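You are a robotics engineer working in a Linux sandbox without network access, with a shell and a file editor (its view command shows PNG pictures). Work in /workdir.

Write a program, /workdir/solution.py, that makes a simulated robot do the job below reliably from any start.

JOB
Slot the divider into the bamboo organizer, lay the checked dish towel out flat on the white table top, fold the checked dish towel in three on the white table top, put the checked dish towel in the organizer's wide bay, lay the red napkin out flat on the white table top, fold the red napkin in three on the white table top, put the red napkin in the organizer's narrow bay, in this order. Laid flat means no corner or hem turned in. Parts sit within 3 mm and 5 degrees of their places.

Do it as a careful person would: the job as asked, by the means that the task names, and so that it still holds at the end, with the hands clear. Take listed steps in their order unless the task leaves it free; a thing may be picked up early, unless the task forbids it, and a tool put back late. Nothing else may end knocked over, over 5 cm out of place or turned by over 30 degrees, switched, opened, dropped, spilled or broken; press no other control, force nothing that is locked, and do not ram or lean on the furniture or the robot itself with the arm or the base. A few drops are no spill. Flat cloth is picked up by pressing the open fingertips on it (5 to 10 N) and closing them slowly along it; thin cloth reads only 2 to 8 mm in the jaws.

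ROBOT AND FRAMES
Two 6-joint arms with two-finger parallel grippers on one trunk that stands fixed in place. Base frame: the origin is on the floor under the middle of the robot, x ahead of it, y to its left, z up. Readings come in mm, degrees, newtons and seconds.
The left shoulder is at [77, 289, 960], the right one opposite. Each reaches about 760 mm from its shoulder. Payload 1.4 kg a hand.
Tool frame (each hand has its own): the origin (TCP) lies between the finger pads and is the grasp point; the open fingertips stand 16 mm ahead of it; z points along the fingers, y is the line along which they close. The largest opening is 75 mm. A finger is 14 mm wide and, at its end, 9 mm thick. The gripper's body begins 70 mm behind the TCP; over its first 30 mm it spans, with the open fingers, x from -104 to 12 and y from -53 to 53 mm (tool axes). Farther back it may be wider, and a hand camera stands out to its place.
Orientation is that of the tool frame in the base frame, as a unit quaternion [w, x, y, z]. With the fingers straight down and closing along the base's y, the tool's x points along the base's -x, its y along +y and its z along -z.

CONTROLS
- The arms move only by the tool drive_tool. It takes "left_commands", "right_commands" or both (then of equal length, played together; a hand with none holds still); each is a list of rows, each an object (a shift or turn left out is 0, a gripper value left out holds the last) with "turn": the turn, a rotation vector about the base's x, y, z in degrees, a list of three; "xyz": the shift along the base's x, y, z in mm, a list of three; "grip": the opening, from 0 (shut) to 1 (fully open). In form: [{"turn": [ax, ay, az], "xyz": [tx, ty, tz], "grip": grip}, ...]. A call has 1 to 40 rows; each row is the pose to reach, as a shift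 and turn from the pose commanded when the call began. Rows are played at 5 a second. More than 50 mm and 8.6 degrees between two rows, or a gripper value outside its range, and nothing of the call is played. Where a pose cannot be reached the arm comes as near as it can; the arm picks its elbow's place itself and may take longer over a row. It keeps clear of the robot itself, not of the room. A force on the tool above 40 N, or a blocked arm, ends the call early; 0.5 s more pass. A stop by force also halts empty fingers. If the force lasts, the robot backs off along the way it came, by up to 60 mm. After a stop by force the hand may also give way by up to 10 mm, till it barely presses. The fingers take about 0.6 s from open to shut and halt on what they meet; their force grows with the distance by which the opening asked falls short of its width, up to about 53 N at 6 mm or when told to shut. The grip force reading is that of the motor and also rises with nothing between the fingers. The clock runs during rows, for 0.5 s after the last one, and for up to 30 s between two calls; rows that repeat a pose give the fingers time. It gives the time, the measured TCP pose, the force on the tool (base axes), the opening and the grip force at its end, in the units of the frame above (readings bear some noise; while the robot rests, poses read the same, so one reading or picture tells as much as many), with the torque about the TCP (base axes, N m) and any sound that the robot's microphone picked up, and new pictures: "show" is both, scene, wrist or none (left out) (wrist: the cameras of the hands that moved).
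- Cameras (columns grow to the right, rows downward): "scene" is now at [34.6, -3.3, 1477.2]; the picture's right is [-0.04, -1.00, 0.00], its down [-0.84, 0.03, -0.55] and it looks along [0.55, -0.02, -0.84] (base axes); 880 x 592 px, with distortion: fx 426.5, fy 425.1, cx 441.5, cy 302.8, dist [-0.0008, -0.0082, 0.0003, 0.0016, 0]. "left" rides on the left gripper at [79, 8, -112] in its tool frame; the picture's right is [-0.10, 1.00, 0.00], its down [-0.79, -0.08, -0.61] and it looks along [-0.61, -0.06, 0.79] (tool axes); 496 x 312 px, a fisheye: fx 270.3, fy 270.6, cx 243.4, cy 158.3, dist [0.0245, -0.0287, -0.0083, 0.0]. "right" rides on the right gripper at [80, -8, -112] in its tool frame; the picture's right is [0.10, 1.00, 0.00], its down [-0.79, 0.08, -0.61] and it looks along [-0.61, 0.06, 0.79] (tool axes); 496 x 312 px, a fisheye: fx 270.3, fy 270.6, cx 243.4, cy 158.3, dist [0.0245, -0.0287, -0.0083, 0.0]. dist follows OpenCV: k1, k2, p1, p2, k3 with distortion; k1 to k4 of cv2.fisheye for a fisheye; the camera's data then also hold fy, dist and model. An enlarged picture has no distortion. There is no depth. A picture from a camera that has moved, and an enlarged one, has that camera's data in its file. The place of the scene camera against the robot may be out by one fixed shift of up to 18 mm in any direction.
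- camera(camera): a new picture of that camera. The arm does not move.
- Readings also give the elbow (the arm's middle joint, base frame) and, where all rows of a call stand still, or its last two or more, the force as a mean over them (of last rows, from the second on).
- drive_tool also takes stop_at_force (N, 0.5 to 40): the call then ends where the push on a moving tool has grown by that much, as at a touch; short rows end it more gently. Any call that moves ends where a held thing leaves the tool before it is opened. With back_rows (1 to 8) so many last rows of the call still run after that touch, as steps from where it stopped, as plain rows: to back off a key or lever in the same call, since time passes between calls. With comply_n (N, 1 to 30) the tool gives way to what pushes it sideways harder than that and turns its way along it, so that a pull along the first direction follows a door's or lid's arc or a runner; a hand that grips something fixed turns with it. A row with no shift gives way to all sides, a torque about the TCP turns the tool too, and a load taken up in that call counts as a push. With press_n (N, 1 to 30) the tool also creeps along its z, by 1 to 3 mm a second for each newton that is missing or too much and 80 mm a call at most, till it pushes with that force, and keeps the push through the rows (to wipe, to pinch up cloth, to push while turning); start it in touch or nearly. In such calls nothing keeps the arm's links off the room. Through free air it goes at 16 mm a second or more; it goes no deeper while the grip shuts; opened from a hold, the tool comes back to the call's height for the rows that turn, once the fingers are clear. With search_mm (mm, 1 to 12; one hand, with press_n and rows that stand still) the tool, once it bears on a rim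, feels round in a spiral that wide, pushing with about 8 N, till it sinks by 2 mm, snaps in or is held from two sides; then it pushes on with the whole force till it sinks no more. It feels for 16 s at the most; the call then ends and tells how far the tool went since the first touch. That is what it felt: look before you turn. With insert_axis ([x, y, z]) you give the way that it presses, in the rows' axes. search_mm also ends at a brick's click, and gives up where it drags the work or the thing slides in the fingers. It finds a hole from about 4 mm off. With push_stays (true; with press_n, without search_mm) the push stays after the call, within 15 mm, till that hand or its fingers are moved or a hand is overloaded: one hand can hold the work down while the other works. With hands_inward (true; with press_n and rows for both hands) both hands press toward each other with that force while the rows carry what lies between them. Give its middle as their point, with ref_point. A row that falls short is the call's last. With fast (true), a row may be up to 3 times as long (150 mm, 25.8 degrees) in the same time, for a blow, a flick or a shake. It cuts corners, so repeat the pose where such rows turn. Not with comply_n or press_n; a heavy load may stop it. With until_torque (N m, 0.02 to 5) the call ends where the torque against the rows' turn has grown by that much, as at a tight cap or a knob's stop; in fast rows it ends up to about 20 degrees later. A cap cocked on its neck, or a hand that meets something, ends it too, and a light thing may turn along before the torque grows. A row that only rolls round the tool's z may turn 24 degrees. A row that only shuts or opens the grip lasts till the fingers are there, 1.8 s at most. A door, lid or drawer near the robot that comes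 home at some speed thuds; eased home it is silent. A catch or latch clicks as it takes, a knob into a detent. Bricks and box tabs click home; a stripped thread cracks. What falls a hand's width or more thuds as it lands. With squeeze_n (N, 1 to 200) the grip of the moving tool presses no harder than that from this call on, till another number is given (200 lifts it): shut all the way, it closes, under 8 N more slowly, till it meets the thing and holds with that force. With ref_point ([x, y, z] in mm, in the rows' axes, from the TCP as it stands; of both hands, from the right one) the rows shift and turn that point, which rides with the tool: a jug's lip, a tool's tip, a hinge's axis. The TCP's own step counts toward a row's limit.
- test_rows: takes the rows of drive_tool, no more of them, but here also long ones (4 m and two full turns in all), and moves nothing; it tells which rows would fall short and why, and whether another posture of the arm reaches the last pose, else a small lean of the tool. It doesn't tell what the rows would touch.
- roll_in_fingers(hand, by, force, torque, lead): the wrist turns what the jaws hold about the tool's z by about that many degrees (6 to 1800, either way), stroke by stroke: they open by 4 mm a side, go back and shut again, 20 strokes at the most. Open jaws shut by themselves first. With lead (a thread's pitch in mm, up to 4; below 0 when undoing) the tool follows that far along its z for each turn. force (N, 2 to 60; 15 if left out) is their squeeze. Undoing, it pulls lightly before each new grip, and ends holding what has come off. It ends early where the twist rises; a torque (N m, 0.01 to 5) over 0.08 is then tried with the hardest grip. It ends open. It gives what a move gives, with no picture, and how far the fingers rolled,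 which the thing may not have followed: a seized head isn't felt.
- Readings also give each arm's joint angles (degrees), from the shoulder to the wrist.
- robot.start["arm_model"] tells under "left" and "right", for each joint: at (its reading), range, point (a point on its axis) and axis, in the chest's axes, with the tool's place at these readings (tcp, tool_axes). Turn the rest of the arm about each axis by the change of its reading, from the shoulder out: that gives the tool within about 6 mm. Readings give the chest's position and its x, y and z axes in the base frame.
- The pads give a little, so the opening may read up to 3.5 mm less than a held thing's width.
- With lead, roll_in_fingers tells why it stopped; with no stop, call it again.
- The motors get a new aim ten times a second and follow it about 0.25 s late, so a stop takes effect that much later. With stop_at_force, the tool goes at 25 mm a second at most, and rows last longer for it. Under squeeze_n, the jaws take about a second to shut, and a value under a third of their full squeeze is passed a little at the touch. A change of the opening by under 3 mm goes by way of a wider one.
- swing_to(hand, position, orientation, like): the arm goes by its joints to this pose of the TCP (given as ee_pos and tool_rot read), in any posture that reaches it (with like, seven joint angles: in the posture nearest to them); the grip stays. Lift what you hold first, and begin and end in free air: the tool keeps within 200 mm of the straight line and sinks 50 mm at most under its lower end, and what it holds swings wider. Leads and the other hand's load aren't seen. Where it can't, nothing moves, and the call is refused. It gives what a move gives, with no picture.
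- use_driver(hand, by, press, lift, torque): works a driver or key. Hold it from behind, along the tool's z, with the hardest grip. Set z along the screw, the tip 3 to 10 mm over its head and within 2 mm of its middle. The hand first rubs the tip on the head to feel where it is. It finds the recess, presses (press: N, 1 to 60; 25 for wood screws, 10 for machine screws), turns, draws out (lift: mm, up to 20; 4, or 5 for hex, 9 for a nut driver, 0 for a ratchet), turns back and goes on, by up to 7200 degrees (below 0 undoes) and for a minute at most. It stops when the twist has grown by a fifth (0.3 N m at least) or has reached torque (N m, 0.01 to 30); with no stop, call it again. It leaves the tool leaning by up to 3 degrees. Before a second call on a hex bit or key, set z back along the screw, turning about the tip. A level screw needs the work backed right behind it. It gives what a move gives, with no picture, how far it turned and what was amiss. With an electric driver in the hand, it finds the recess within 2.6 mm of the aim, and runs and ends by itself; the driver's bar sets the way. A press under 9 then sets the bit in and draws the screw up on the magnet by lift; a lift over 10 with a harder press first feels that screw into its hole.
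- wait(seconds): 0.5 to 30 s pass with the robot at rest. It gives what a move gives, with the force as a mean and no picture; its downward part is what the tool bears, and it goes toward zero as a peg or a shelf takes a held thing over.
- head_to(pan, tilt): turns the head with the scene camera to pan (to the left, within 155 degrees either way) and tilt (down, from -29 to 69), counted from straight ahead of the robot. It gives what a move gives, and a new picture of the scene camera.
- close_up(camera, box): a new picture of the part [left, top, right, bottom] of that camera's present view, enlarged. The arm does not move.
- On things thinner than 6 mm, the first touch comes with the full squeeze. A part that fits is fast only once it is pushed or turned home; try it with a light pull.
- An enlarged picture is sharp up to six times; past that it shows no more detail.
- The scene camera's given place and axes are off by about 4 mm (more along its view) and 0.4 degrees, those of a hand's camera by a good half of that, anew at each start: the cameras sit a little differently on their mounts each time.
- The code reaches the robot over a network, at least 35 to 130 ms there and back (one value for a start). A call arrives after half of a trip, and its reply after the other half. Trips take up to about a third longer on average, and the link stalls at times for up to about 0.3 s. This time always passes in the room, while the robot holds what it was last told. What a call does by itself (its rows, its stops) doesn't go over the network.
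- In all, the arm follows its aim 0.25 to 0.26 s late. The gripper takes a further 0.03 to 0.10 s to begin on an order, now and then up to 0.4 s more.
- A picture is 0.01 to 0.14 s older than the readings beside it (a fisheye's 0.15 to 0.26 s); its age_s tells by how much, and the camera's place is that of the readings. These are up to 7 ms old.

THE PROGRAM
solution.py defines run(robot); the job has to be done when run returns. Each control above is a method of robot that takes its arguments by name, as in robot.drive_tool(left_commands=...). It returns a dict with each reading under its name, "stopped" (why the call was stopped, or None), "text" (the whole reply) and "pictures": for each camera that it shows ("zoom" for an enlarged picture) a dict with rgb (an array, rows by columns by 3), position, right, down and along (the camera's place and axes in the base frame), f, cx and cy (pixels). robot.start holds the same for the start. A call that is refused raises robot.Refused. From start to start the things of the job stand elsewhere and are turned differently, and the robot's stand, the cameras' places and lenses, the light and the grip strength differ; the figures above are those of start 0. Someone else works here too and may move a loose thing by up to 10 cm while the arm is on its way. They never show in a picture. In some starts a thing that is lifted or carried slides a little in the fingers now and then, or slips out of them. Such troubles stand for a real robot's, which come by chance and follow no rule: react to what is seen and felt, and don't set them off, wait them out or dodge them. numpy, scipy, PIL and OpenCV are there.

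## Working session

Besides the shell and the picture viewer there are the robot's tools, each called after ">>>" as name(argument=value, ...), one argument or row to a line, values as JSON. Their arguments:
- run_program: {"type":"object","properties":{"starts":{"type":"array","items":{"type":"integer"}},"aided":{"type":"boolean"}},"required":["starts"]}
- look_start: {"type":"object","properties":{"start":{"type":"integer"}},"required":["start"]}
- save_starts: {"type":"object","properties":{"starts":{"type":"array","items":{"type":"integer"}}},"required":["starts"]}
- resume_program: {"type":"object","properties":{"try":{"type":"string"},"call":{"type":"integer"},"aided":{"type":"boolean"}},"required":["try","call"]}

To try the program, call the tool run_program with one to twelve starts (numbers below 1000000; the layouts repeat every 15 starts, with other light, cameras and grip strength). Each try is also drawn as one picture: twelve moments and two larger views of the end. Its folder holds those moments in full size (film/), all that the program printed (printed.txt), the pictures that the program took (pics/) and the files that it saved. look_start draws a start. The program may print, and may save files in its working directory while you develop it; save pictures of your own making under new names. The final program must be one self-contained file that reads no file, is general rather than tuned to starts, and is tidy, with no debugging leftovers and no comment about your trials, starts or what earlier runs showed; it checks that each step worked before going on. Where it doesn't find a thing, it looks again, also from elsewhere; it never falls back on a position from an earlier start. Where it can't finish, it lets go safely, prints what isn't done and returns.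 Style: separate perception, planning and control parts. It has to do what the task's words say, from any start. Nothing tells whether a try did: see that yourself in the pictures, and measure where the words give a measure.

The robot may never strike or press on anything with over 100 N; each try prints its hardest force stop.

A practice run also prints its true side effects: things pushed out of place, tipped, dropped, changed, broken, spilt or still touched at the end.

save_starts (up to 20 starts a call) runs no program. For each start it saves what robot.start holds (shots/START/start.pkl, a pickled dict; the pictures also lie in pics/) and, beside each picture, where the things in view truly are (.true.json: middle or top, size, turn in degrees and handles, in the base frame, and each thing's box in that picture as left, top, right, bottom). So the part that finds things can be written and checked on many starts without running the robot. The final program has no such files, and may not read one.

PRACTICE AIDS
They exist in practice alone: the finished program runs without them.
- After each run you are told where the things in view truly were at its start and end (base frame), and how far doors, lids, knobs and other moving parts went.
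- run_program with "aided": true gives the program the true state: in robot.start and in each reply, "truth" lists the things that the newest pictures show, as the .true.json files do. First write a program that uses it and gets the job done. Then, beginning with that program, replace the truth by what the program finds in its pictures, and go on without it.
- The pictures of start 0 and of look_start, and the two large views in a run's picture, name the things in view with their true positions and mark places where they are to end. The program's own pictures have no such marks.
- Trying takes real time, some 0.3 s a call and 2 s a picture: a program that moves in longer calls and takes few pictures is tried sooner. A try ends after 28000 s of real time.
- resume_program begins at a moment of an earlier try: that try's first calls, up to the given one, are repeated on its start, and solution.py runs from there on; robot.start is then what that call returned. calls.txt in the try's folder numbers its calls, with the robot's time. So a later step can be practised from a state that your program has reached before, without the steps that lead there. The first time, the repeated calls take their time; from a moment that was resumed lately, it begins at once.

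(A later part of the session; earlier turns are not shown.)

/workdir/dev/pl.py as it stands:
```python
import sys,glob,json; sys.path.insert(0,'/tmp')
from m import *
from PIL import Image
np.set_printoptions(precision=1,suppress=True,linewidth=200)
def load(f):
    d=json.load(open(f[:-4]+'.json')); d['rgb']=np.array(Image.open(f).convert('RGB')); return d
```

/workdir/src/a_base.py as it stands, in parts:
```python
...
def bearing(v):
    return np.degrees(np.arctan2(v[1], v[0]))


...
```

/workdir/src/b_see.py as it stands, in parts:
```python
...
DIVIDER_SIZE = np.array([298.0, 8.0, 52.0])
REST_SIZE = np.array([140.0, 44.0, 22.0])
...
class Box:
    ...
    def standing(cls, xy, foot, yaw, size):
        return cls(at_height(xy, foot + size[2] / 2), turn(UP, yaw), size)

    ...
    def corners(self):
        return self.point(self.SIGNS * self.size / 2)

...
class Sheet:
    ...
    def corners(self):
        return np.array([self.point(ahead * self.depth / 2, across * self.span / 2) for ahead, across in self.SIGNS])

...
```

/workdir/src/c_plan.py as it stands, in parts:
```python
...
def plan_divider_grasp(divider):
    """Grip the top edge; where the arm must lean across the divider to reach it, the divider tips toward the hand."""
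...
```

```bash
cd /workdir && cat dev/x7.py dev/x6.py dev/x3.py
```

```text
GR=dict(scoop=dict(a=10.6,b=10.6,skew=45,w=44,an=1,roll=-1),edge=dict(a=17,b=11,skew=0,w=46,an=1,roll=-1),pleat=dict(a=33,b=12,skew=0,w=50,an=1,roll=-1),
        pleat2=dict(a=45,b=12,skew=0,w=56,an=0,roll=0),pleat3=dict(a=38,b=9,skew=0,w=56,an=0.5,roll=-0.5),cross=dict(a=10,b=10,skew=-45,w=40,an=0,roll=0))
def edge_options(S,h,point,along,side,k,least=24):
    k=GR[k]; spot=point+along*k['a']+side*k['b']; o=[]; sg=np.sign(leftward(along)@side)
    for sk in (-15,0,15):
        for p in pinch_options(h,spot,heading(bearing(along)+sg*k['skew']+sk),S.level,[S.organizer],least,0,width=k['w']):
            p.cost+=(sk/15)**2*0.3-((p.pitch-18)/25)**2+((p.pitch-31)/15)**2; p.along=along; o.append(p)
    return sorted(o,key=lambda p:p.cost)
def take_edge(S,seen,C,k):
    O={}
    for h in SIDE:
        p,e=C[h]; e=sorted(e,key=lambda v:v[1]*SIDE[h]); O[h]=edge_options(S,h,p,e[0],e[1],k)
        for g in O[h]: g.air=wrap(g.yaw-SIDE[h]*90-bearing(g.along))
        O[h]=[g for g in O[h] if abs(g.air)<85]
    cost,G=best_pair(O,S.level)
    if G is None:
        g=O['left'][0]; aside=Pose(at_height(g.spot,S.level+14),pointing(g.air,20,-25))
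        o=[r for r in O['right'] if arm_gap({'left':aside,'right':r.pose(S.level+10)})>15]
        if not o: raise Setback('no pair')
        G={'left':g,'right':o[0]}; log('take seq',k,{h:(round(g.yaw),round(g.air),g.pitch) for h,g in G.items()})
        if not grasp2(S,seen,{'left':g},{'left':dict(GR[k],k=k)}): raise Setback('pinch')
        S.arms.move({'left':[aside]},CARRY)
        if not grasp2(S,seen,{'right':o[0]},{'right':dict(GR[k],k=k)}): raise Setback('pinch')
        return G
    log('take',k,cost,{h:(round(g.yaw),round(g.air),g.pitch) for h,g in G.items()})
    if not grasp2(S,seen,G,{h:dict(GR[k],k=k) for h in SIDE}): raise Setback('pinch')
    return G
def lay3(S,G,k,back,predrag=0,yc=62,full=384,hang=256,near=306,drag=15):
    A=S.arms; K=GR[k]; full-=2*K['a']; s=max(min(span(A),full-30),205); yaws={h:G[h].air for h in SIDE}
    Q=lambda x,z,s,p=20: pair(S,x,yc,z,s,yaws,p)
    up=Q(430,120,s); A.move(path({h:Pose(up[h].tip,A.pose(h).rot) for h in SIDE},Q(420,hang+30,s)),150)
    while s<full+10:
        s=min(s+35,full-56) if s<full-57 else s+8
        A.move(path(Q(420,hang+30,s)),SLOW,hold=1); pull=A.force('right')[1]-A.force('left')[1]
        if pull>7: break
    log(f'   span {s:.0f} {span(A):.0f} pull {pull:.1f}')
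    save('hang',S.overview().rgb.astype(np.uint8)[60:400,190:700]); s=span(A)-5; b=K['b']; far=near+260
    if predrag or not back:
        A.move(path(Q(280,hang-10,s),Q(280,hang/2,s)),150,hold=1)
        A.move(path(Q(380,45,s,28),Q(far-b-25,18,s,30),Q(far-b,8,s,30)),[CARRY,CARRY,50])
    if back:
        A.move(path(Q(far+drag-60,hang-40,s),Q(far+drag,hang+12,s)),130,hold=4)
        A.move(path(Q(far+drag-12,hang-22,s),Q(near+b+50,45,s,28),Q(near+b+12,14,s,30),Q(near+b,8,s,30)),[60,CARRY,80,50])
    unpinch(S,{h:K['w']+4 for h in SIDE},inward={h:np.array([0.3 if back else -0.3,-SIDE[h]]) for h in SIDE},an={h:1 if K['skew']>=0 else 0 for h in SIDE})
    A.park(SIDE,S.level+120)
def ridge(S,seen,sh,across,way,V):
    A=S.arms; w=V.get('w',56); b=V.get('b',13); best=np.inf,None
    for near in SIDE:
        O={}
        for h in SIDE:
            e=-1 if h==near else 1; p=sh.point(e*sh.depth/2,across)
            for _ in range(60):
                d=seen.depth(p)
                if abs(d-b)<1: break
                p=p-e*sh.ahead*np.sign(b-d)
            O[h]=[g for g in pinch_options(h,p,sh.across*np.sign(way[-1][0]-way[-3][0]),S.level,[S.organizer],2,30,width=w) if abs(g.yaw)<60]
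            for g in O[h]: g.cost=((g.pitch-28)/25)**2+((g.yaw-sh.yaw)/25)**2
        c=best_pair(O,S.level)
        if c[0]<best[0]: best=c
        if c[1] and len(way)>6: break
    G=best[1]
    if G is None: raise Setback('no ridge pair')
    log('ridge',best[0],{h:(g.spot.round(),round(g.yaw),g.pitch) for h,g in G.items()},arm_gap({h:g.pose(S.level) for h,g in G.items()}))
    if not grasp2(S,seen,G,{h:dict(k='ridge',an=0,roll=0) for h in SIDE}): raise Setback('pinch')
    mid=np.mean([g.spot for g in G.values()],0); out={h:unit(g.spot-mid) for h,g in G.items()}
    W=lambda pts:leant_apart({h:[Pose(at_height(g.spot+out[h]*V.get('taut',2)+sh.across*a,S.level+z),g.pose(0).rot) for a,z in pts] for h,g in G.items()})
    A.move(W(way[:3]),90,hold=3); zoom(S,'top')
    A.move(W(way[3:]),90); zoom(S,'land'); a,z=way[-1]; sg=np.sign(a-way[-3][0])
    A.stand(SIDE,2,{h:20 for h in SIDE}); sw=V.get('sw',30)
    A.move(W([(a+sg*sw,z),(a+sg*(sw+4),z+35)]),60)
    A.move({h:[A.pose(h).shifted(at_height(heading(azimuth(h,A.pose(h).tip)+90*SIDE[h])*60,25)-A.pose(h).rot[:,2]*50)] for h in SIDE},CARRY)
    A.park(SIDE,S.level+120)
def stow2(S,seen,V,bay_y=-260):
    A=S.arms; sh=Sheet(seen.line); log('sheet',sh.centre-S.off,sh.yaw,sh.depth,sh.span); h='right'; ins=V.get('tin',25); w=V.get('tw',70); far=V.get('far')
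    if far: g=min([g for g in pinch_options(h,sh.point(sh.depth/2-ins,0),sh.across,S.level,[],20,0,width=w,thickness=8) if abs(g.yaw)<60],key=lambda g:abs(g.pitch-32))
    else: g=min([g for g in pinch_options(h,sh.point(-sh.depth/2+ins,0),sh.ahead,S.level,[],0,0,width=w,thickness=8) if g.yaw>0],key=lambda g:abs(g.pitch-V.get('tpi',18)))
    for n in range(3):
        pinch2(S,seen,{h:g},{h:dict(k='stack',an=V.get('ta',1),roll=V.get('tr',-1)-n)},press=V.get('tp',8)+4*n)
        if A.opening(h)>4.5 or n==2: break
        unpinch(S,{h:w},inward={h:g.inward},an={h:V.get('ta',1)})
    snap(A,h,'stack'); p=A.pose(h).tip; L=sh.depth-(ins if far else ins+w/2-15); Y=0 if far else -90; P=lambda x,y,z,Y=Y: Pose(np.array([x+S.off[0],y+S.off[1],S.level+z]),pointing(Y,15 if far else 0))
    sg=-1 if far else 1
    A.move({h:[Pose(p+at_height(sh.ahead*40*sg,L*0.45),pointing(g.yaw,10)),Pose(p+at_height(sh.ahead*140*sg,L+85)-[0,30,0],pointing(g.yaw,10))]},100,hold=2)
    A.move({h:[P(400,-120,L+85,0),P(290,bay_y,L+85),P(290,bay_y,L*0.6+45)]},100,hold=3); zoom(S,'over',(300,-480),(700,-150))
    A.move({h:[P(400,bay_y,80),P(350+L,bay_y,22),P(356+L,bay_y,14)]},80)
    unpinch(S,{h:w*0.8},inward={h:np.array([-1,0.1])},an={h:0 if far else 0.7}); A.shift({h:UP*40},60); A.park([h],S.level+120); zoom(S,'done',(320,-480),(680,-160)); log(truth('towel'))
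def lever(A,h,g): return 1000*np.dot(A.state[h+'_ft_torque'],unit(np.cross(at_height(g.inward,0),UP)))/max(A.force(h)[2],4)
def pinch2(S,seen,G,P,press=7,level=0,first=None,look=True):
    A=S.arms; at=lambda h,z: G[h].pose(S.level+z,P[h].get('roll',0))
    if look:
        for h in G: A.errors[h].trim[:2]=0
    approach(S,G); M={h:(0,0) for h in G}
    for h,g in G.items():
        if not look: break
        M[h]=match_views(seen,A.hand_picture(h),A.pose(h),A.opening(h),g.spot,S.level+1+g.thickness)
        if M[h][1]>0.6: A.errors[h].trim[:2]-=M[h][0]
    A.move({h:[at(h,10+G[h].thickness),at(h,4+G[h].thickness/2)] for h in G},[60,SLOW]); A.touch_down(G,first or press); L={h:[round(lever(A,h,G[h]))] for h in G}
    for size in (1.5,1.0,0.6)[:level]:
        rows={h:[A.reading(h).turned(np.cross(at_height(g.inward,0),UP),size*np.clip(lever(A,h,g)/(g.width/2+3),-1,1))]*2 for h,g in G.items()}
        A.play(rows,press_n=first or press,insert_axis=[0,0,-1])
        for h in G: L[h].append(round(lever(A,h,G[h])))
    for h,g in G.items():
        z=A.pose(h).tip[2]-S.level-1-6*np.sin(np.radians(g.pitch))
        if not g.thickness: A.errors[h].trim[2]-=0.6*np.clip(z,-4,4)
    ks=np.array([0.8,0.6,0.4,0.2,0,0]); rows={}
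    for h,g in G.items():
        p=A.reading(h); ax=at_height(g.inward,0); rows[h]=[p.shifted(ax*P[h].get('an',0)*g.width/2*(1-k)+ax*0.3*i) for i,k in enumerate(ks)]
    A.play(rows,{h:np.maximum(G[h].width*ks,P[h].get('floor',0)) for h in G},press_n=press,insert_axis=[0,0,-1])
    if any(A.opening(h)>6 for h in G): A.stand(G,2,{h:P[h].get('floor',0) for h in G})
    o={h:A.opening(h) for h in G}
    try: A.shift({h:UP*12 for h in G},30)
    except Setback as e: log('  ',e)
    ok={h:A.opening(h)>0.45 for h in G}
    for h,g in G.items(): log('RES',dict(P[h],h=h[0],w=g.width,pitch=int(g.pitch),press=press,first=first,level=level,ok=int(ok[h]),open=A.opening(h),o0=o[h],F=A.state[h+'_finger_force'],lever=L[h],like=round(M[h][1],2)))
    D['lever']={h:L[h][-1] for h in G}
    return ok
def unpinch(S,W,press=6,inward=None,an=None):
    A=S.arms; A.touch_down(W,press); ks=np.array([0.2,0.4,0.6,0.8,1,1,1]); rows={}
    for h in W:
        p=A.reading(h); ax=unit(p.rot[:,1]*[1,1,0]); ax*=np.sign(ax[:2]@inward[h]) if inward else 0
        rows[h]=[p.shifted(-ax*(an[h] if an else 0)*W[h]/2*k+ax*0.3*i) for i,k in enumerate(ks)]
    A.play(rows,{h:W[h]*ks for h in W},press_n=press,insert_axis=[0,0,-1])
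    A.shift({h:UP*30 for h in W},60)
KINDS=dict(scoop=dict(skew=0,ins=15,w=44,an=1,roll=-1),tail=dict(skew=0,ins=29,w=38,an=1),tail30=dict(skew=0,ins=24,w=30,an=1),tail0=dict(skew=0,ins=30,w=40,an=0),cross=dict(skew=90,ins=27,w=36,an=0),crossout=dict(skew=90,ins=15,w=44,an=0),
  soft=dict(skew=0,ins=15,w=44,an=1,roll=-1,floor=1.0),small=dict(skew=0,ins=9,w=30,an=1,roll=-1))
def options(S,h,c,k,least=0):
    k=KINDS[k]; spot=c.point-c.outward*k['ins']; o=[]
    for sk in ((-15,0,15) if k['skew']==0 else (75,90,105)): o+=pinch_options(h,spot,heading(bearing(-c.outward)+sk),S.level,[S.organizer],least,0,width=k['w'])
    return sorted(o,key=lambda p:p.cost)
def grasp2(S,seen,G,P,**kw):
    P={h:dict(P[h]) for h in G}
    for n in range(4):
        ok=pinch2(S,seen,G,P,**kw); G={h:v for h,v in G.items() if not ok[h]}
        if not G: return True
        for h in G: P[h]['roll']=P[h].get('roll',0)-1.2*np.sign(D['lever'][h]); P[h]['n']=n+1
        unpinch(S,{h:G[h].width for h in G},inward={h:G[h].inward for h in G},an={h:P[h].get('an',0) for h in G})
    return False
def lay2(S,yc,full,P,far=560,hang=256,skew=0,extra=0):
    A=S.arms; s=min(span(A),full-50); yaws={h:-SIDE[h]*40 for h in SIDE}
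    if P['skew']: yaws={h:SIDE[h]*35 for h in SIDE}
    Q=lambda x,z,s,p=15: pair(S,x,yc,z,s,yaws,p)
    s=max(s,205); up=Q(400,120,s,25); A.move(path({h:Pose(up[h].tip,A.pose(h).rot) for h in SIDE},Q(400,hang+30,s,25)),150)
    while s<full+10:
        s=min(s+35,full-42) if s<full-43 else s+8
        A.move(path(Q(400,hang+30,s,25)),SLOW,hold=1); pull=A.force('right')[1]-A.force('left')[1]
        if pull>7: break
    log(f'   span {s:.0f} {span(A):.0f} pull {pull:.1f}')
    save('hang',S.overview().rgb.astype(np.uint8)[60:400,190:700])
    s=span(A)-6
    A.move(path(Q(280,hang-10,s),Q(280,hang/2,s)),150,hold=1)
    end=Q(far,8,s); end['left']=end['left'].shifted([-skew,0,0]); mid={h:end[h].shifted([-25,0,10]) for h in SIDE}
    A.move(path(Q(380,45,s),mid,end),[CARRY,CARRY,50])
    for h in SIDE: snap(A,h,'land')
    unpinch(S,{h:P['w']+extra for h in SIDE},inward={h:np.array([-1,-SIDE[h]]) for h in SIDE},an={h:P['an'] for h in SIDE})
    A.park(SIDE,S.level+120)
def crops(S,seen,tag,ends):
    sh=Sheet(seen.line)
    for e in ends:
        for h in SIDE:
            p=sh.point(e*(sh.depth/2-15),SIDE[h]*(sh.span/2-15)); save('C'+tag+h[0],S.close_up([[p[0]+a,p[1]+b,S.level] for a in (-38,38) for b in (-38,38)],0).rgb.astype(np.uint8)[::2,::2])
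_fa=fit_arm_errors
def fit_arm_errors(e,v,t,o):
    if t: log('touch err',e.correct(t[0]).tip[2]-o.foot)
    _fa(e,v,t,o); log('cal',e.hand,e.values)
def approach(S,G,entry=95):
    A=S.arms; hover={h:g.pose(S.level+22+g.thickness) for h,g in G.items()}; grips={h:g.width for h,g in G.items()}
    if all(norm(A.pose(h).tip[:2]-g.spot)<40 for h,g in G.items()): return A.move({h:[hover[h]] for h in G},CARRY,grips=grips,hold=3)
    for high in (entry,50):
      for out in (0,90):
        W={}
        for h,g in G.items():
            top=hover[h].shifted(-hover[h].rot[:,2]*(high-22)/hover[h].rot[2,2]*-1)
            if stand_room(top)<8: top=hover[h].shifted(UP*(high-22))
            side=at_height(heading(azimuth(h,g.spot)+90*SIDE[h])*out,25 if out else 0)
            W[h]=[top.shifted(side),top,hover[h]]
        if A.keeps_apart(A.route(W,FAST)):
            log('approach',high,out); return A.move(W,[FAST,CARRY,CARRY],grips=grips,hold=1)
    raise Setback('no way in')
def pinch(S,seen,G,press=7,anchor=1.0,lift=10,roll=0.0):
    A=S.arms; roll,anchor=[v if isinstance(v,dict) else {h:v for h in G} for v in (roll,anchor)]; at=lambda h,z: G[h].pose(S.level+z,roll[h])
    for h in G: A.errors[h].trim[:2]=0
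    approach(S,G); M={}
    for h,g in G.items():
        M[h]=match_views(seen,A.hand_picture(h),A.pose(h),A.opening(h),g.spot,S.level+1+g.thickness)
        if M[h][1]>0.7: A.errors[h].trim[:2]-=M[h][0]
    A.move({h:[at(h,10+G[h].thickness),at(h,4+G[h].thickness/2)] for h in G},[60,SLOW]); A.touch_down(G,press); info={}
    for h,g in G.items():
        z=A.pose(h).tip[2]-S.level-1-6*np.sin(np.radians(g.pitch))
        lever=1000*np.dot(A.state[h+'_ft_torque'],unit(np.cross(at_height(g.inward,0),UP)))/max(A.force(h)[2],4)
        info[h]=('shift',M[h][0],'like',M[h][1],'z',z,'lever',round(lever),'F',A.force(h)[2],'err',A.pose(h).tip[:2]-g.spot)
        if not g.thickness: A.errors[h].trim[2]-=0.6*np.clip(z,-4,4)
    ks=np.array([0.8,0.6,0.4,0.2,0,0]); rows={}
    for h,g in G.items():
        p=A.reading(h); ax=at_height(g.inward,0); rows[h]=[p.shifted(ax*anchor[h]*g.width/2*(1-k)+ax*0.3*i) for i,k in enumerate(ks)]
    A.play(rows,{h:G[h].width*ks for h in G},press_n=press,insert_axis=[0,0,-1])
    if any(A.opening(h)>4 for h in G): A.stand(G,2,{h:0 for h in G})
    o={h:A.opening(h) for h in G}
    try: A.shift({h:UP*lift for h in G},30)
    except Setback as e: log('  ',e)
    for h,g in G.items(): log('pinch',h,g.spot.round(),round(g.yaw),g.pitch,'roll',roll[h],*info[h],'open',o[h],A.opening(h))
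    D['info']=info; return {h:A.opening(h)>0.45 for h in G}
def grasp(S,seen,G,**kw):
    roll={h:-1.0 for h in G}
    for n in range(4):
        ok=pinch(S,seen,G,roll=roll,**kw); G={h:v for h,v in G.items() if not ok[h]}
        if not G: return
        for h in G: roll[h]-=1.5*np.sign(D['info'][h][7])
    raise Setback('pinch')
def setup(robot):
    S=Station(robot); A=S.arms
    A.park(SIDE,0,grips={h:0 for h in SIDE}); A.call('head_to',pan=0,tilt=56); S.find_organizer(); log('org',S.organizer.centre,S.organizer.yaw,S.level)
    for h in SIDE: S.calibrate(h)
    S.off=S.organizer.centre[:2]-[485,-322]; keep(S)
    return S
def keep(S): pickle.dump({k:v for k,v in vars(S).items() if k not in('arms','scene','picture','organizer')}|dict(org=vars(S.organizer),err={h:vars(e) for h,e in S.arms.errors.items()}),open('state.pkl','wb'))
def restore(robot,f):
    S=Station(robot); d=pickle.load(open(f,'rb')); S.organizer=Box(**d.pop('org'))
    for h,e in d.pop('err').items(): vars(S.arms.errors[h]).update(e)
    vars(S).update(d); return S
def pair(S,x,y,z,span,yaws,pitch):
    return {h:Pose(np.array([x+S.off[0],y+S.off[1]+SIDE[h]*span/2,S.level+z]),pointing(yaws[h],pitch)) for h in SIDE}
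def path(*W): return {h:[w[h] for w in W] for h in W[0]}
def span(A): return norm(A.pose('left').tip-A.pose('right').tip)
def lay(S,yc,full,V,far=560,hang=256,skew=0):
    A=S.arms; s=min(span(A),full-50); yaws={h:-SIDE[h]*40 for h in SIDE}; P=lambda x,z,s,p=15: pair(S,x,yc,z,s,yaws,p)
    s=max(s,205); up=P(400,120,s,25); A.move(path({h:Pose(up[h].tip,A.pose(h).rot) for h in SIDE},P(400,hang+30,s,25)),150)
    while s<full+6:
        s=min(s+35,full-12) if s<full-13 else s+8
        A.move(path(P(400,hang+30,s,25)),SLOW,hold=1); pull=A.force('right')[1]-A.force('left')[1]
        if pull>7: break
    log(f'   span {s:.0f} {span(A):.0f} pull {pull:.1f}')
    save('hang',S.overview().rgb.astype(np.uint8)[60:400,190:700])
    s=span(A)-V.get('slack',6)
    A.move(path(P(280,hang-10,s),P(280,hang/2,s)),150,hold=1)
    end=P(far,8,s); end['left']=end['left'].shifted([-skew,0,0]); mid={h:end[h].shifted([-25,0,10]) for h in SIDE}
    A.move(path(P(380,45,s),mid,end),[CARRY,CARRY,50])
    A.stand(SIDE,2,{h:24 for h in SIDE}); sw=V.get('lsw',0)
    if sw: A.move({h:[A.pose(h).shifted([sw*.7,sw*.7*SIDE[h],0]),A.pose(h).shifted([sw*.7+5,(sw*.7+5)*SIDE[h],30])] for h in SIDE},60)
    else: A.shift({h:np.array([10,6*SIDE[h],30]) for h in SIDE},60)
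    A.park(SIDE,S.level+120)
def grab_pair(S,seen,targets,old=False):
    C={h:min(seen.corners,key=lambda c:norm(c.point-targets[h])) for h in SIDE}
    cost,G=best_pair({h:pinch_options(h,c.point-c.outward*15,-c.outward,S.level,[S.organizer]) for h,c in C.items()},S.level)
    if old: G={h:Pinch(h,C[h].point-C[h].outward*13,heading(y+90*SIDE[h]),y,27) for h,y in (('left',0),('right',35))}
    log('cost',cost,'gap',arm_gap({h:g.pose(S.level) for h,g in G.items()}))
    grasp(S,seen,G,anchor=0 if old else 1)
def zoom(S,tag,lo=(300,-150),hi=(620,280)):
    S.overview(); save(tag,S.close_up([[x+S.off[0],y+S.off[1],S.level] for x in (lo[0],hi[0]) for y in (lo[1],hi[1])]).rgb.astype(np.uint8)[::2,::2])
def fold(S,seen,side,flap,V,landing):
    A=S.arms; sh=Sheet(seen.line); log('sheet',sh.centre-S.off,sh.yaw,sh.depth,sh.span); inward=-side*sh.across
    near='right' if side>0 else 'left'; O={}
    for h in SIDE:
        e=-1 if h==near else 1; p=sh.point(e*sh.depth/2,side*sh.span/2); d=unit(inward-e*sh.ahead)
        c=min(seen.corners,key=lambda c:norm(c.point-p))
        if norm(c.point-p)<15 and c.flaw<3: p=c.point
        for _ in range(20):
            if seen.depth(p+d*15)>8.5: break
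            p=p+d
        O[h]=pinch_options(h,p+d*15,d,S.level,[S.organizer],least_pitch=32 if h==near else 0)
    cost,G=best_pair(O,S.level); log('cost',cost,'gap',arm_gap({h:g.pose(S.level) for h,g in G.items()}))
    grasp(S,seen,G)
    crease=sh.point(0,side*(sh.span/2-flap(sh)))
    W=fold_ways({h:A.pose(h) for h in SIDE},crease,inward,S.level,landing,near,V.get('h',0.7))
    A.move(W,90); zoom(S,'end')
    A.stand(SIDE,2,{h:24 for h in SIDE}); sw=V.get('sw',10)
    A.move({h:[A.pose(h).shifted(at_height(inward*sw,2)),A.pose(h).shifted(at_height(inward*(sw+8),35))] for h in SIDE},60)
    A.move({h:[A.pose(h).shifted(at_height(heading(azimuth(h,A.pose(h).tip)+90*SIDE[h])*60,25)-A.pose(h).rot[:,2]*50)] for h in SIDE},CARRY)
    A.park(SIDE,S.level+120)
def stow(S,seen,V,bay_y=-260):
    A=S.arms; sh=Sheet(seen.line); log('sheet',sh.centre-S.off,sh.yaw,sh.depth,sh.span); h='right'; ins=V.get('tin',14); w=V.get('tw',50)
    spot=sh.point(-sh.depth/2+ins,0); g=pinch_options(h,spot,sh.ahead,S.level,[],slant=0,width=w,thickness=8)[0]; yaw=g.yaw; an=V.get('ta',1)
    grasp(S,seen,{h:g},press=V.get('tp',8),anchor=an); snap(A,h,'stack')
    p=A.pose(h).tip; L=sh.depth-ins-w/2+10; T2=V.get('T')==2; Y=-90 if T2 else 90; P=lambda x,y,z: Pose(np.array([x+S.off[0],y+S.off[1],S.level+z]),pointing(Y))
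    A.move({h:[Pose(p+at_height(sh.ahead*40,L*0.45),pointing(yaw)),Pose(p+at_height(sh.ahead*140,L+85)-[0,50,0],pointing(90))]},100,hold=2); zoom(S,'hung',(450,-200),(800,200))
    if T2:
        A.move({h:[Pose(P(400,-120,L+85).tip,pointing(0)),P(295,bay_y,L+85),P(295,bay_y,L*0.6+45)]},100,hold=3); zoom(S,'over',(300,-480),(700,-150))
        A.move({h:[P(400,bay_y,80),P(350+L,bay_y,22),P(356+L,bay_y,14)]},80); zoom(S,'in',(320,-480),(680,-160))
    else:
        A.move({h:[P(600,bay_y,L+85)]},100,hold=5); zoom(S,'over',(450,-480),(900,-150))
        x1=370+L; W=[P(600,bay_y,L+22),P(585,bay_y,L)]+[P(x1-L*t-6,bay_y,14+L*(1-t)*k) for t,k in ((0.5,1.05),(0.85,1.05))]+[P(370,bay_y,14)]
        A.move({h:W},70); zoom(S,'in',(320,-480),(680,-160))
    A.stand([h],2,{h:22}); A.shift({h:np.array([0,0,70])},60); A.park([h],S.level+120); zoom(S,'done',(320,-480),(680,-160)); log(truth('towel'))
```

```bash
cd /workdir && cat dev/x9.py dev/x10.py dev/x11.py; ls runs | tail -50; ls shots/0 shots/0/pics; cat shots/0/pics/*scene*.true.json | head -c 3000
```

```text
@guarded
def run(robot):
    V=variant(); S=restore(robot,f"/workdir/runs/{V['st']}/state.pkl"); A=S.arms; A.call('wait',seconds=0.5); keep(S)
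    seen=S.find_cloth(TOWEL); sh=Sheet(seen.line); log('sheet',sh.centre-S.off,sh.yaw,sh.depth,sh.span)
    if V.get('Z'):
        ridge(S,seen,sh,64,[(10,15),(30,25),(10,75),(-50,100),(-100,95),(-150,60),(-180,25),(-190,16)],V); seen=S.find_cloth(TOWEL)
    else:
        ridge(S,seen,sh,64,[(-10,40),(-50,95),(-100,118),(-85,95),(-10,30),(10,12)],V); seen=S.find_cloth(TOWEL); sh=Sheet(seen.line); log('sheet',sh.centre-S.off,sh.yaw,sh.depth,sh.span)
        ridge(S,seen,sh,-sh.span/2+122,[(15,40),(55,90),(100,110),(88,90),(25,35),(5,15)],V); seen=S.find_cloth(TOWEL)
    stow2(S,seen,V)
def big(S,tag,c,r=100):
    S.overview(); save(tag,S.close_up([[c[0]+a,c[1]+b,S.level+20] for a in (-r,r) for b in (-r,r)],0).rgb.astype(np.uint8))
def dump_towel(S):
    A=S.arms; P=lambda x,y,z,yaw=30,p=10: Pose(np.array([x+S.off[0],y+S.off[1],S.level+z]),pointing(yaw,p))
    A.move({'right':[P(470,50,130),P(470,50,8)]},[FAST,CARRY],grips={'right':75}); A.stand(['right'],2,{'right':0})
    A.move({'right':[P(450,0,330),P(450,-290,330,0),P(480,-290,70,0)]}); A.stand(['right'],2,{'right':75}); A.park(['right'],S.level+150)
NV=[('c2','scoop',400,0),('c2','cross',400,0),('c2','scoop',200,0),('c2','scoop',40,0),('c2','scoop',400,1),('c2','cross',400,1),('c2','cross',40,0),('mid','scoop',320,0),('c1','scoop',40,0),('c0','scoop',400,0),('c2','scoop',400,2),('c1','scoop',380,0)]
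@guarded
def run(robot):
    S=setup(robot); A=S.arms; dump_towel(S); seen=S.find_cloth(NAPKIN); which,k,H,mode=NV[START%12]; log(NV[START%12]); h='left'
    tgt=dict(c2=(567,294),c1=(420,289),c0=(412,398),mid=(490,283))[which]+S.off
    c=min(seen.corners,key=lambda c:norm(c.point-tgt)); p,out=c.point,c.outward
    if which=='mid': p,out=seen.line[np.argmin(norm(seen.line-tgt))],heading(-90)
    if which=='c0': p,out=tgt,heading(135)
    o=[]
    for sk in ((-15,0,15) if k=='scoop' else (75,90,105)): o+=pinch_options(h,p-out*(15 if k=='scoop' else 28),heading(bearing(-out)+sk),S.level,[],24,0,width=46 if k=='scoop' else 50)
    g=min(o,key=lambda g:g.cost); an=k=='scoop'; log(g)
    grasp2(S,seen,{h:g},{h:dict(an=1*an,roll=-1*an)}); p=A.pose(h).tip
    go=-90 if which=='mid' or (which=='c1' and H<100) else -45; yaw=wrap(g.yaw+go-bearing(out))
    if abs(wrap(yaw+30))>120: yaw=wrap(yaw+180)
    P=lambda x,y,z: Pose(np.array([x+S.off[0],y+S.off[1],S.level+z]),pointing(yaw,10))
    if H<100: W=[Pose(p+[0,0,H-12],A.pose(h).rot)]+([P(450,100,H),P(400,-30,15)] if which=='c1' else [P(400,230,H),P(545,-45,15)])
    else:
        x0,y0=(440,200) if which=='mid' else (275,170) if mode==1 else (335,170)
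        A.move({h:[Pose(p+[-20,0,140],A.pose(h).rot),P(400,260,H),P(x0,y0,H)]},150,hold=3)
        if mode==2:
            r=A.reading(h); A.play({h:[r.shifted([0,0,d]) for d in (-40,30,-40,30,-40,0,0,0,0)]},fast=True)
        save('hang',S.overview().rgb.astype(np.uint8)[60:400,100:610])
        W=[P(440,-60,15)] if which=='mid' else [P(x0,y0,H*0.5),P(400,110,60),P(545,-45,15)] if mode==1 else [P(545,-45,15)]
    A.move({h:W},100); unpinch(S,{h:50},inward={h:-heading(go)},an={h:1*an}); A.park(SIDE,S.level+120); S.find_cloth(NAPKIN); keep(S)
def dump_towel(S):
    A=S.arms; P=lambda x,y,z,yaw=30,p=10: Pose(np.array([x+S.off[0],y+S.off[1],S.level+z]),pointing(yaw,p))
    A.move({'right':[P(450,50,130),P(450,50,6)]},[FAST,CARRY],grips={'right':75}); A.touch_down(['right'],7); A.stand(['right'],3,{'right':0},press_n=7)
    A.move({'right':[P(450,0,330),P(450,-290,330,0),P(480,-290,70,0)]}); A.stand(['right'],2,{'right':75}); A.park(['right'],S.level+150)
def slide(S,h,a,b,V):
    A=S.arms; w=V['w']; P=lambda p,z: within_reach(h,Pose(at_height(p,S.level+z),pointing(azimuth(h,p),V['pitch'])),12)
    A.move({h:[P(a,100),P(a,20),P(a,6)]},[FAST,CARRY,SLOW],grips={h:w}); A.touch_down([h],V['F']); dz=A.pose(h).tip[2]-S.level
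    n=int(norm(b-a)/40)+1; rows=A.route({h:[P(a+(b-a)*k/n,dz) for k in range(1,n+1)]},V['v'])
    st=A.play(rows,press_n=V['F'],insert_axis=[0,0,-1]); log('slide',h,a.round(),b.round(),'dz',dz,A.pose(h).tip[2]-S.level,'err',A.pose(h).tip[:2]-b,'F',A.force(h),st)
    A.shift({h:UP*20},60); A.park([h],S.level+120)
def spread(S,cloth,yc,V,n):
    home=np.array([308+cloth.width/2,yc])+S.off; half=np.array([cloth.width,cloth.length])/2
    for _ in range(n):
        seen=S.find_cloth(cloth); best=-1e9,None; mid=seen.line.mean(0)
        for c in seen.corners:
            sg=np.sign(unit(c.point-mid)+0.5*c.outward); goal=home+sg*half; a=c.point-c.outward*20; b=goal-unit(sg)*20
            hs=[h for h in SIDE if max(norm(p-FOOT[h][:2]) for p in (a,b))<615]
            if not hs: continue
            h=min(hs,key=lambda h:norm(a-FOOT[h][:2])); gain=min(norm(b-a),120)*(1 if (b-a)@unit(c.point-mid)>0 else 0.2)-25*c.flaw
            if gain>best[0]: best=gain,(h,a,b)
        if best[1] is None: break
        slide(S,*best[1],V)
    S.find_cloth(cloth)
@guarded
def run(robot):
    S=setup(robot); V=[dict(w=0,F=5,v=50,pitch=10),dict(w=0,F=8,v=50,pitch=25),dict(w=20,F=7,v=50,pitch=25),dict(w=0,F=3,v=80,pitch=25)][START%4]; log(V)
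    spread(S,TOWEL,55,V,5); dump_towel(S); spread(S,NAPKIN,100,V,3)
018_start11
018_start2
018_start3
018_start4
018_start5
018_start6
018_start7
018_start8
018_start9
019_start0
019_start1
019_start10
019_start11
019_start2
019_start3
019_start4
019_start5
019_start6
019_start7
019_start8
019_start9
020_start0
020_start1
021_start10
022_start10
023_start10
024_start10
025_start10
026_start0
026_start1
026_start10
026_start11
026_start2
026_start3
026_start4
026_start5
026_start6
026_start7
026_start8
026_start9
027_start0
027_start1
027_start2
027_start3
028_start0
028_start1
028_start11
028_start13
028_start6
028_start7
shots/0:
pics
start.pkl

shots/0/pics:
000_left.json
000_left.png
000_left.true.json
000_right.json
000_right.png
000_right.true.json
000_scene.json
000_scene.png
000_scene.true.json
{"time_s": 0.0, "things": [{"name": "bamboo divider", "centre": [633.0, 25.0, 772.0], "size": [298.0, 8.0, 52.0], "yaw": -69.0, "tilt": 0, "foot_top_z": [746.0, 798.0], "box": [343, 231, 451, 279]}, {"name": "checked dish towel", "centre": [470.0, 50.0, 759.0], "corners": [[371.0, 108.0, 741.0], [403.0, -45.0, 741.0], [545.0, -16.0, 748.0], [517.0, 165.0, 743.0]], "top_z": 799.0, "box": [339, 282, 462, 369]}, {"name": "white table top", "top": [635.0, -22.0, 740.0], "size": [1180.0, 680.0], "yaw": 90.0}, {"name": "organizer's wide bay", "top": [485.0, -260.0, 744.0], "size": [298.0, 161.0], "yaw": 0.0}, {"name": "red napkin", "centre": [466.0, 354.0, 762.0], "corners": [[414.0, 399.0, 741.0], [418.0, 287.0, 741.0], [564.0, 294.0, 746.0], [516.0, 414.0, 753.0]], "top_z": 804.0, "box": [208, 299, 276, 356]}, {"name": "organizer's narrow bay", "top": [485.0, -406.0, 744.0], "size": [298.0, 115.0], "yaw": 0.0}, {"name": "bamboo organizer", "centre": [485.0, -322.0, 762.0], "size":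 [314.0, 298.0, 45.0], "yaw": 0.0, "tilt": 0, "foot_top_z": [740.0, 785.0], "box": [525, 252, 697, 385]}, {"name": "slotted rest", "centre": [633.0, 25.0, 751.0], "size": [140.0, 44.0, 22.0], "yaw": -69.0, "tilt": 0, "foot_top_z": [740.0, 762.0], "box": [382, 243, 446, 275]}]}
```

View /workdir/start0/pics/000_scene.png

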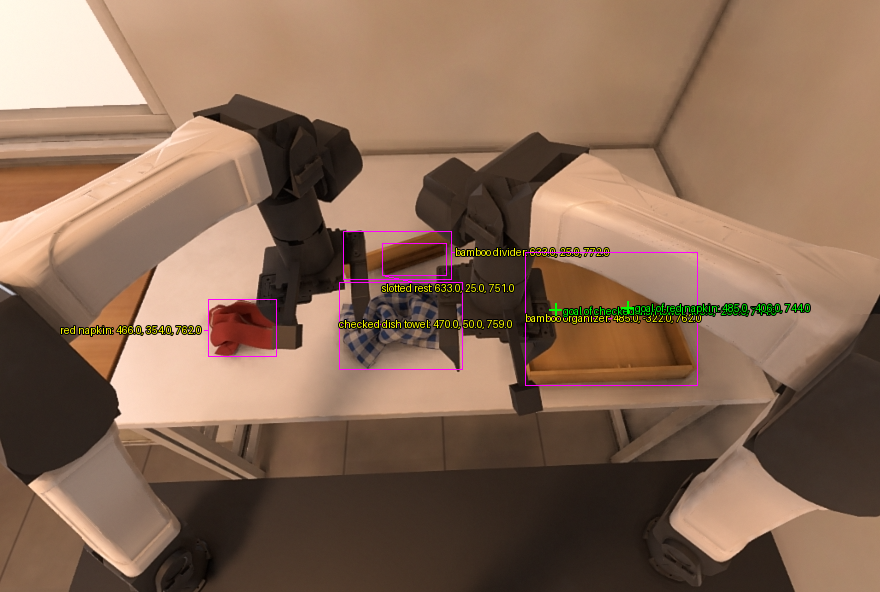

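```bash
cd /workdir && cat src/a_base.py src/b_see.py src/c_plan.py src/d_ctl.py > /tmp/m.py && cat > dev/t20.py <<'E'
exec(open('/workdir/dev/pl.py').read())
for s in range(15):
    T={t['name']:t for t in json.load(open(f'/workdir/shots/{s}/pics/000_scene.true.json'))['things']}
    r=T.get('slotted rest'); d=T.get('bamboo divider')
    if not r: print(s,'none',d); continue
    b=Box.standing(r['centre'][:2],740,r['yaw'],REST_SIZE); c=b.corners(); i=np.argmin(c[:,0])
    g=plan_divider_grasp(Box.standing(d['centre'][:2],746,d['yaw'],DIVIDER_SIZE))
    print(s,r['centre'],r['yaw'],'near',c[i,:2],'tip',np.degrees(np.arccos(g.divider.rot[2,2])).round(),'open',np.degrees(np.arccos(-g.open_pose.rot[2,2])).round(), bearing(-g.open_pose.rot[:,0]).round(),g.open_pose.tip)
E
python3 dev/t20.py; ls runs/028_start0 runs/028_start0/pics | head -60; cat runs/028_start0/log.txt
```

```text
0 [633.0, 25.0, 751.0] -69.0 near [587.4  82.5] tip 26.0 open 42.0 127.0 [649.4   4.5 785.3]
1 none {'name': 'bamboo divider', 'centre': [677.0, 41.0, 772.0], 'size': [298.0, 8.0, 52.0], 'yaw': -92.0, 'tilt': 0, 'foot_top_z': [746.0, 798.0], 'box': [353, 219, 475, 237]}
2 [674.0, 7.0, 751.0] -107.0 near [632.5 -53.5] tip 22.0 open 37.0 86.0 [665.7 -42.7 784.5]
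3 [653.0, 1.0, 751.0] -86.0 near [626.2  69.3] tip 24.0 open 39.0 108.0 [661.8 -23.4 784.8]
4 [625.0, 5.0, 751.0] -87.0 near [599.4  73.8] tip 18.0 open 35.0 104.0 [631.9 -19.7 784.1]
5 [650.0, 34.0, 751.0] -70.0 near [605.4  92.3] tip 30.0 open 46.0 128.0 [667.2  13.7 786.2]
6 [610.0, 19.0, 751.0] -91.0 near [586.8 -50.6] tip 14.0 open 33.0 98.0 [614.2  -6.1 783.7]
7 [704.0, -12.0, 751.0] -117.0 near [652.6 -64.4] tip 26.0 open 42.0 79.0 [688.4 -60.2 785.3]
8 [615.0, 18.0, 751.0] -88.0 near [590.6  87.2] tip 16.0 open 34.0 102.0 [621.   -6.8 783.9]
9 [628.0, 69.0, 751.0] -102.0 near [591.9   5.1] tip 18.0 open 35.0 89.0 [623.1  18.9 784.1]
10 [620.0, 13.0, 751.0] -94.0 near [593.2 -55.3] tip 16.0 open 34.0 96.0 [623.4 -12.3 783.9]
11 none {'name': 'bamboo divider', 'centre': [722.0, -64.0, 772.0], 'size': [298.0, 8.0, 52.0], 'yaw': -88.0, 'tilt': 0, 'foot_top_z': [746.0, 798.0], 'box': [411, 239, 529, 257]}
12 [657.0, -8.0, 751.0] -93.0 near [631.4 -76.8] tip 22.0 open 37.0 100.0 [662.3 -33.3 784.5]
13 none {'name': 'bamboo divider', 'centre': [693.0, 1.0, 772.0], 'size': [298.0, 8.0, 52.0], 'yaw': -64.0, 'tilt': 0, 'foot_top_z': [746.0, 798.0], 'box': [365, 200, 491, 264]}
14 none {'name': 'bamboo divider', 'centre': [673.0, -45.0, 772.0], 'size': [298.0, 8.0, 52.0], 'yaw': -90.0, 'tilt': 0, 'foot_top_z': [746.0, 798.0], 'box': [366, 208, 508, 233]}
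runs/028_start0:
calls.txt
d001_24_div.jpg
d002_27_hand.jpg
d003_37_side.jpg
d004_44_over.jpg
d005_45_end.jpg
d006_46_end.jpg
film
film.png
log.txt
pics
printed.txt
rel.pkl
solution.py
state.pkl

runs/028_start0/pics:
000_left.json
000_left.png
000_right.json
000_right.png
000_scene.json
000_scene.png
002_scene.json
002_scene.png
003_scene.json
003_scene.png
004_zoom.json
004_zoom.png
005_scene.json
005_scene.png
008_right.json
008_right.png
012_right.json
012_right.png
015_right.json
015_right.png
019_right.json
019_right.png
027_scene.json
027_scene.png
028_zoom.json
028_zoom.png
032_right.json
032_right.png
037_scene.json
037_scene.png
039_scene.json
039_scene.png
042_scene.json
042_scene.png
043_zoom.json
043_zoom.png
050_scene.json
050_scene.png
051_zoom.json
051_zoom.png
052_zoom.json
052_zoom.png
[17 t=19] cal right [-0.2  0.3  0.  -1.6 -0.4  0.3 -8.5 12.6 11.5 -2.6  0.3 -0.1]
[20 t=28] touch err 0.3
[20 t=28] cal right [-0.2  0.3 -0.2 -1.5 -0.4  0.3 -8.7 12.6 10.7 -2.7  0.3 -0. ]
[23 t=33] [(array([651.2,  31.2]), array([320.2,  71.5]), -68.36911201477051)]
[24 t=33] div [632.8  25.3 -68.7   0.3] 558.18 [633.0, 25.0, 772.0] -69.0
[24 t=33] plan 34 28 0 0
[27 t=40] hand fit [ 3.7 -4.9  1.2] 315.4
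[28 t=43] err [ 1.3 -0.4  0.1]
[31 t=47] closed ([623.0, 21.0, 777.0], -69.0, 29) ([633.0, 25.0, 758.0], -69.0, 21) ([485.0, -322.0, 762.0], 0.0, 0)
[31 t=47] 7.1
[33 t=50] lifted ([595.0, 9.0, 873.0], -68.0, 26) ([615.0, 17.0, 751.0], -68.0, 0) ([485.0, -322.0, 762.0], 0.0, 0)
[33 t=50] 7.1
[37 t=55] side [-5.8 -0.8 -0.2 -0.8 -0.6  0. ] 296.05 meas [ 481.5 -107.3  837.4] -0.22 0.75 true [482.0, -108.0, 834.0] -1.0 0 [807.0, 860.0]
[43 t=64] over meas [ 484.3 -345.1  819.3] 0.36 -0.15 true [485.0, -342.0, 816.0] 0.0 1 [787.0, 845.0]
[46 t=64] end real 110.51
```

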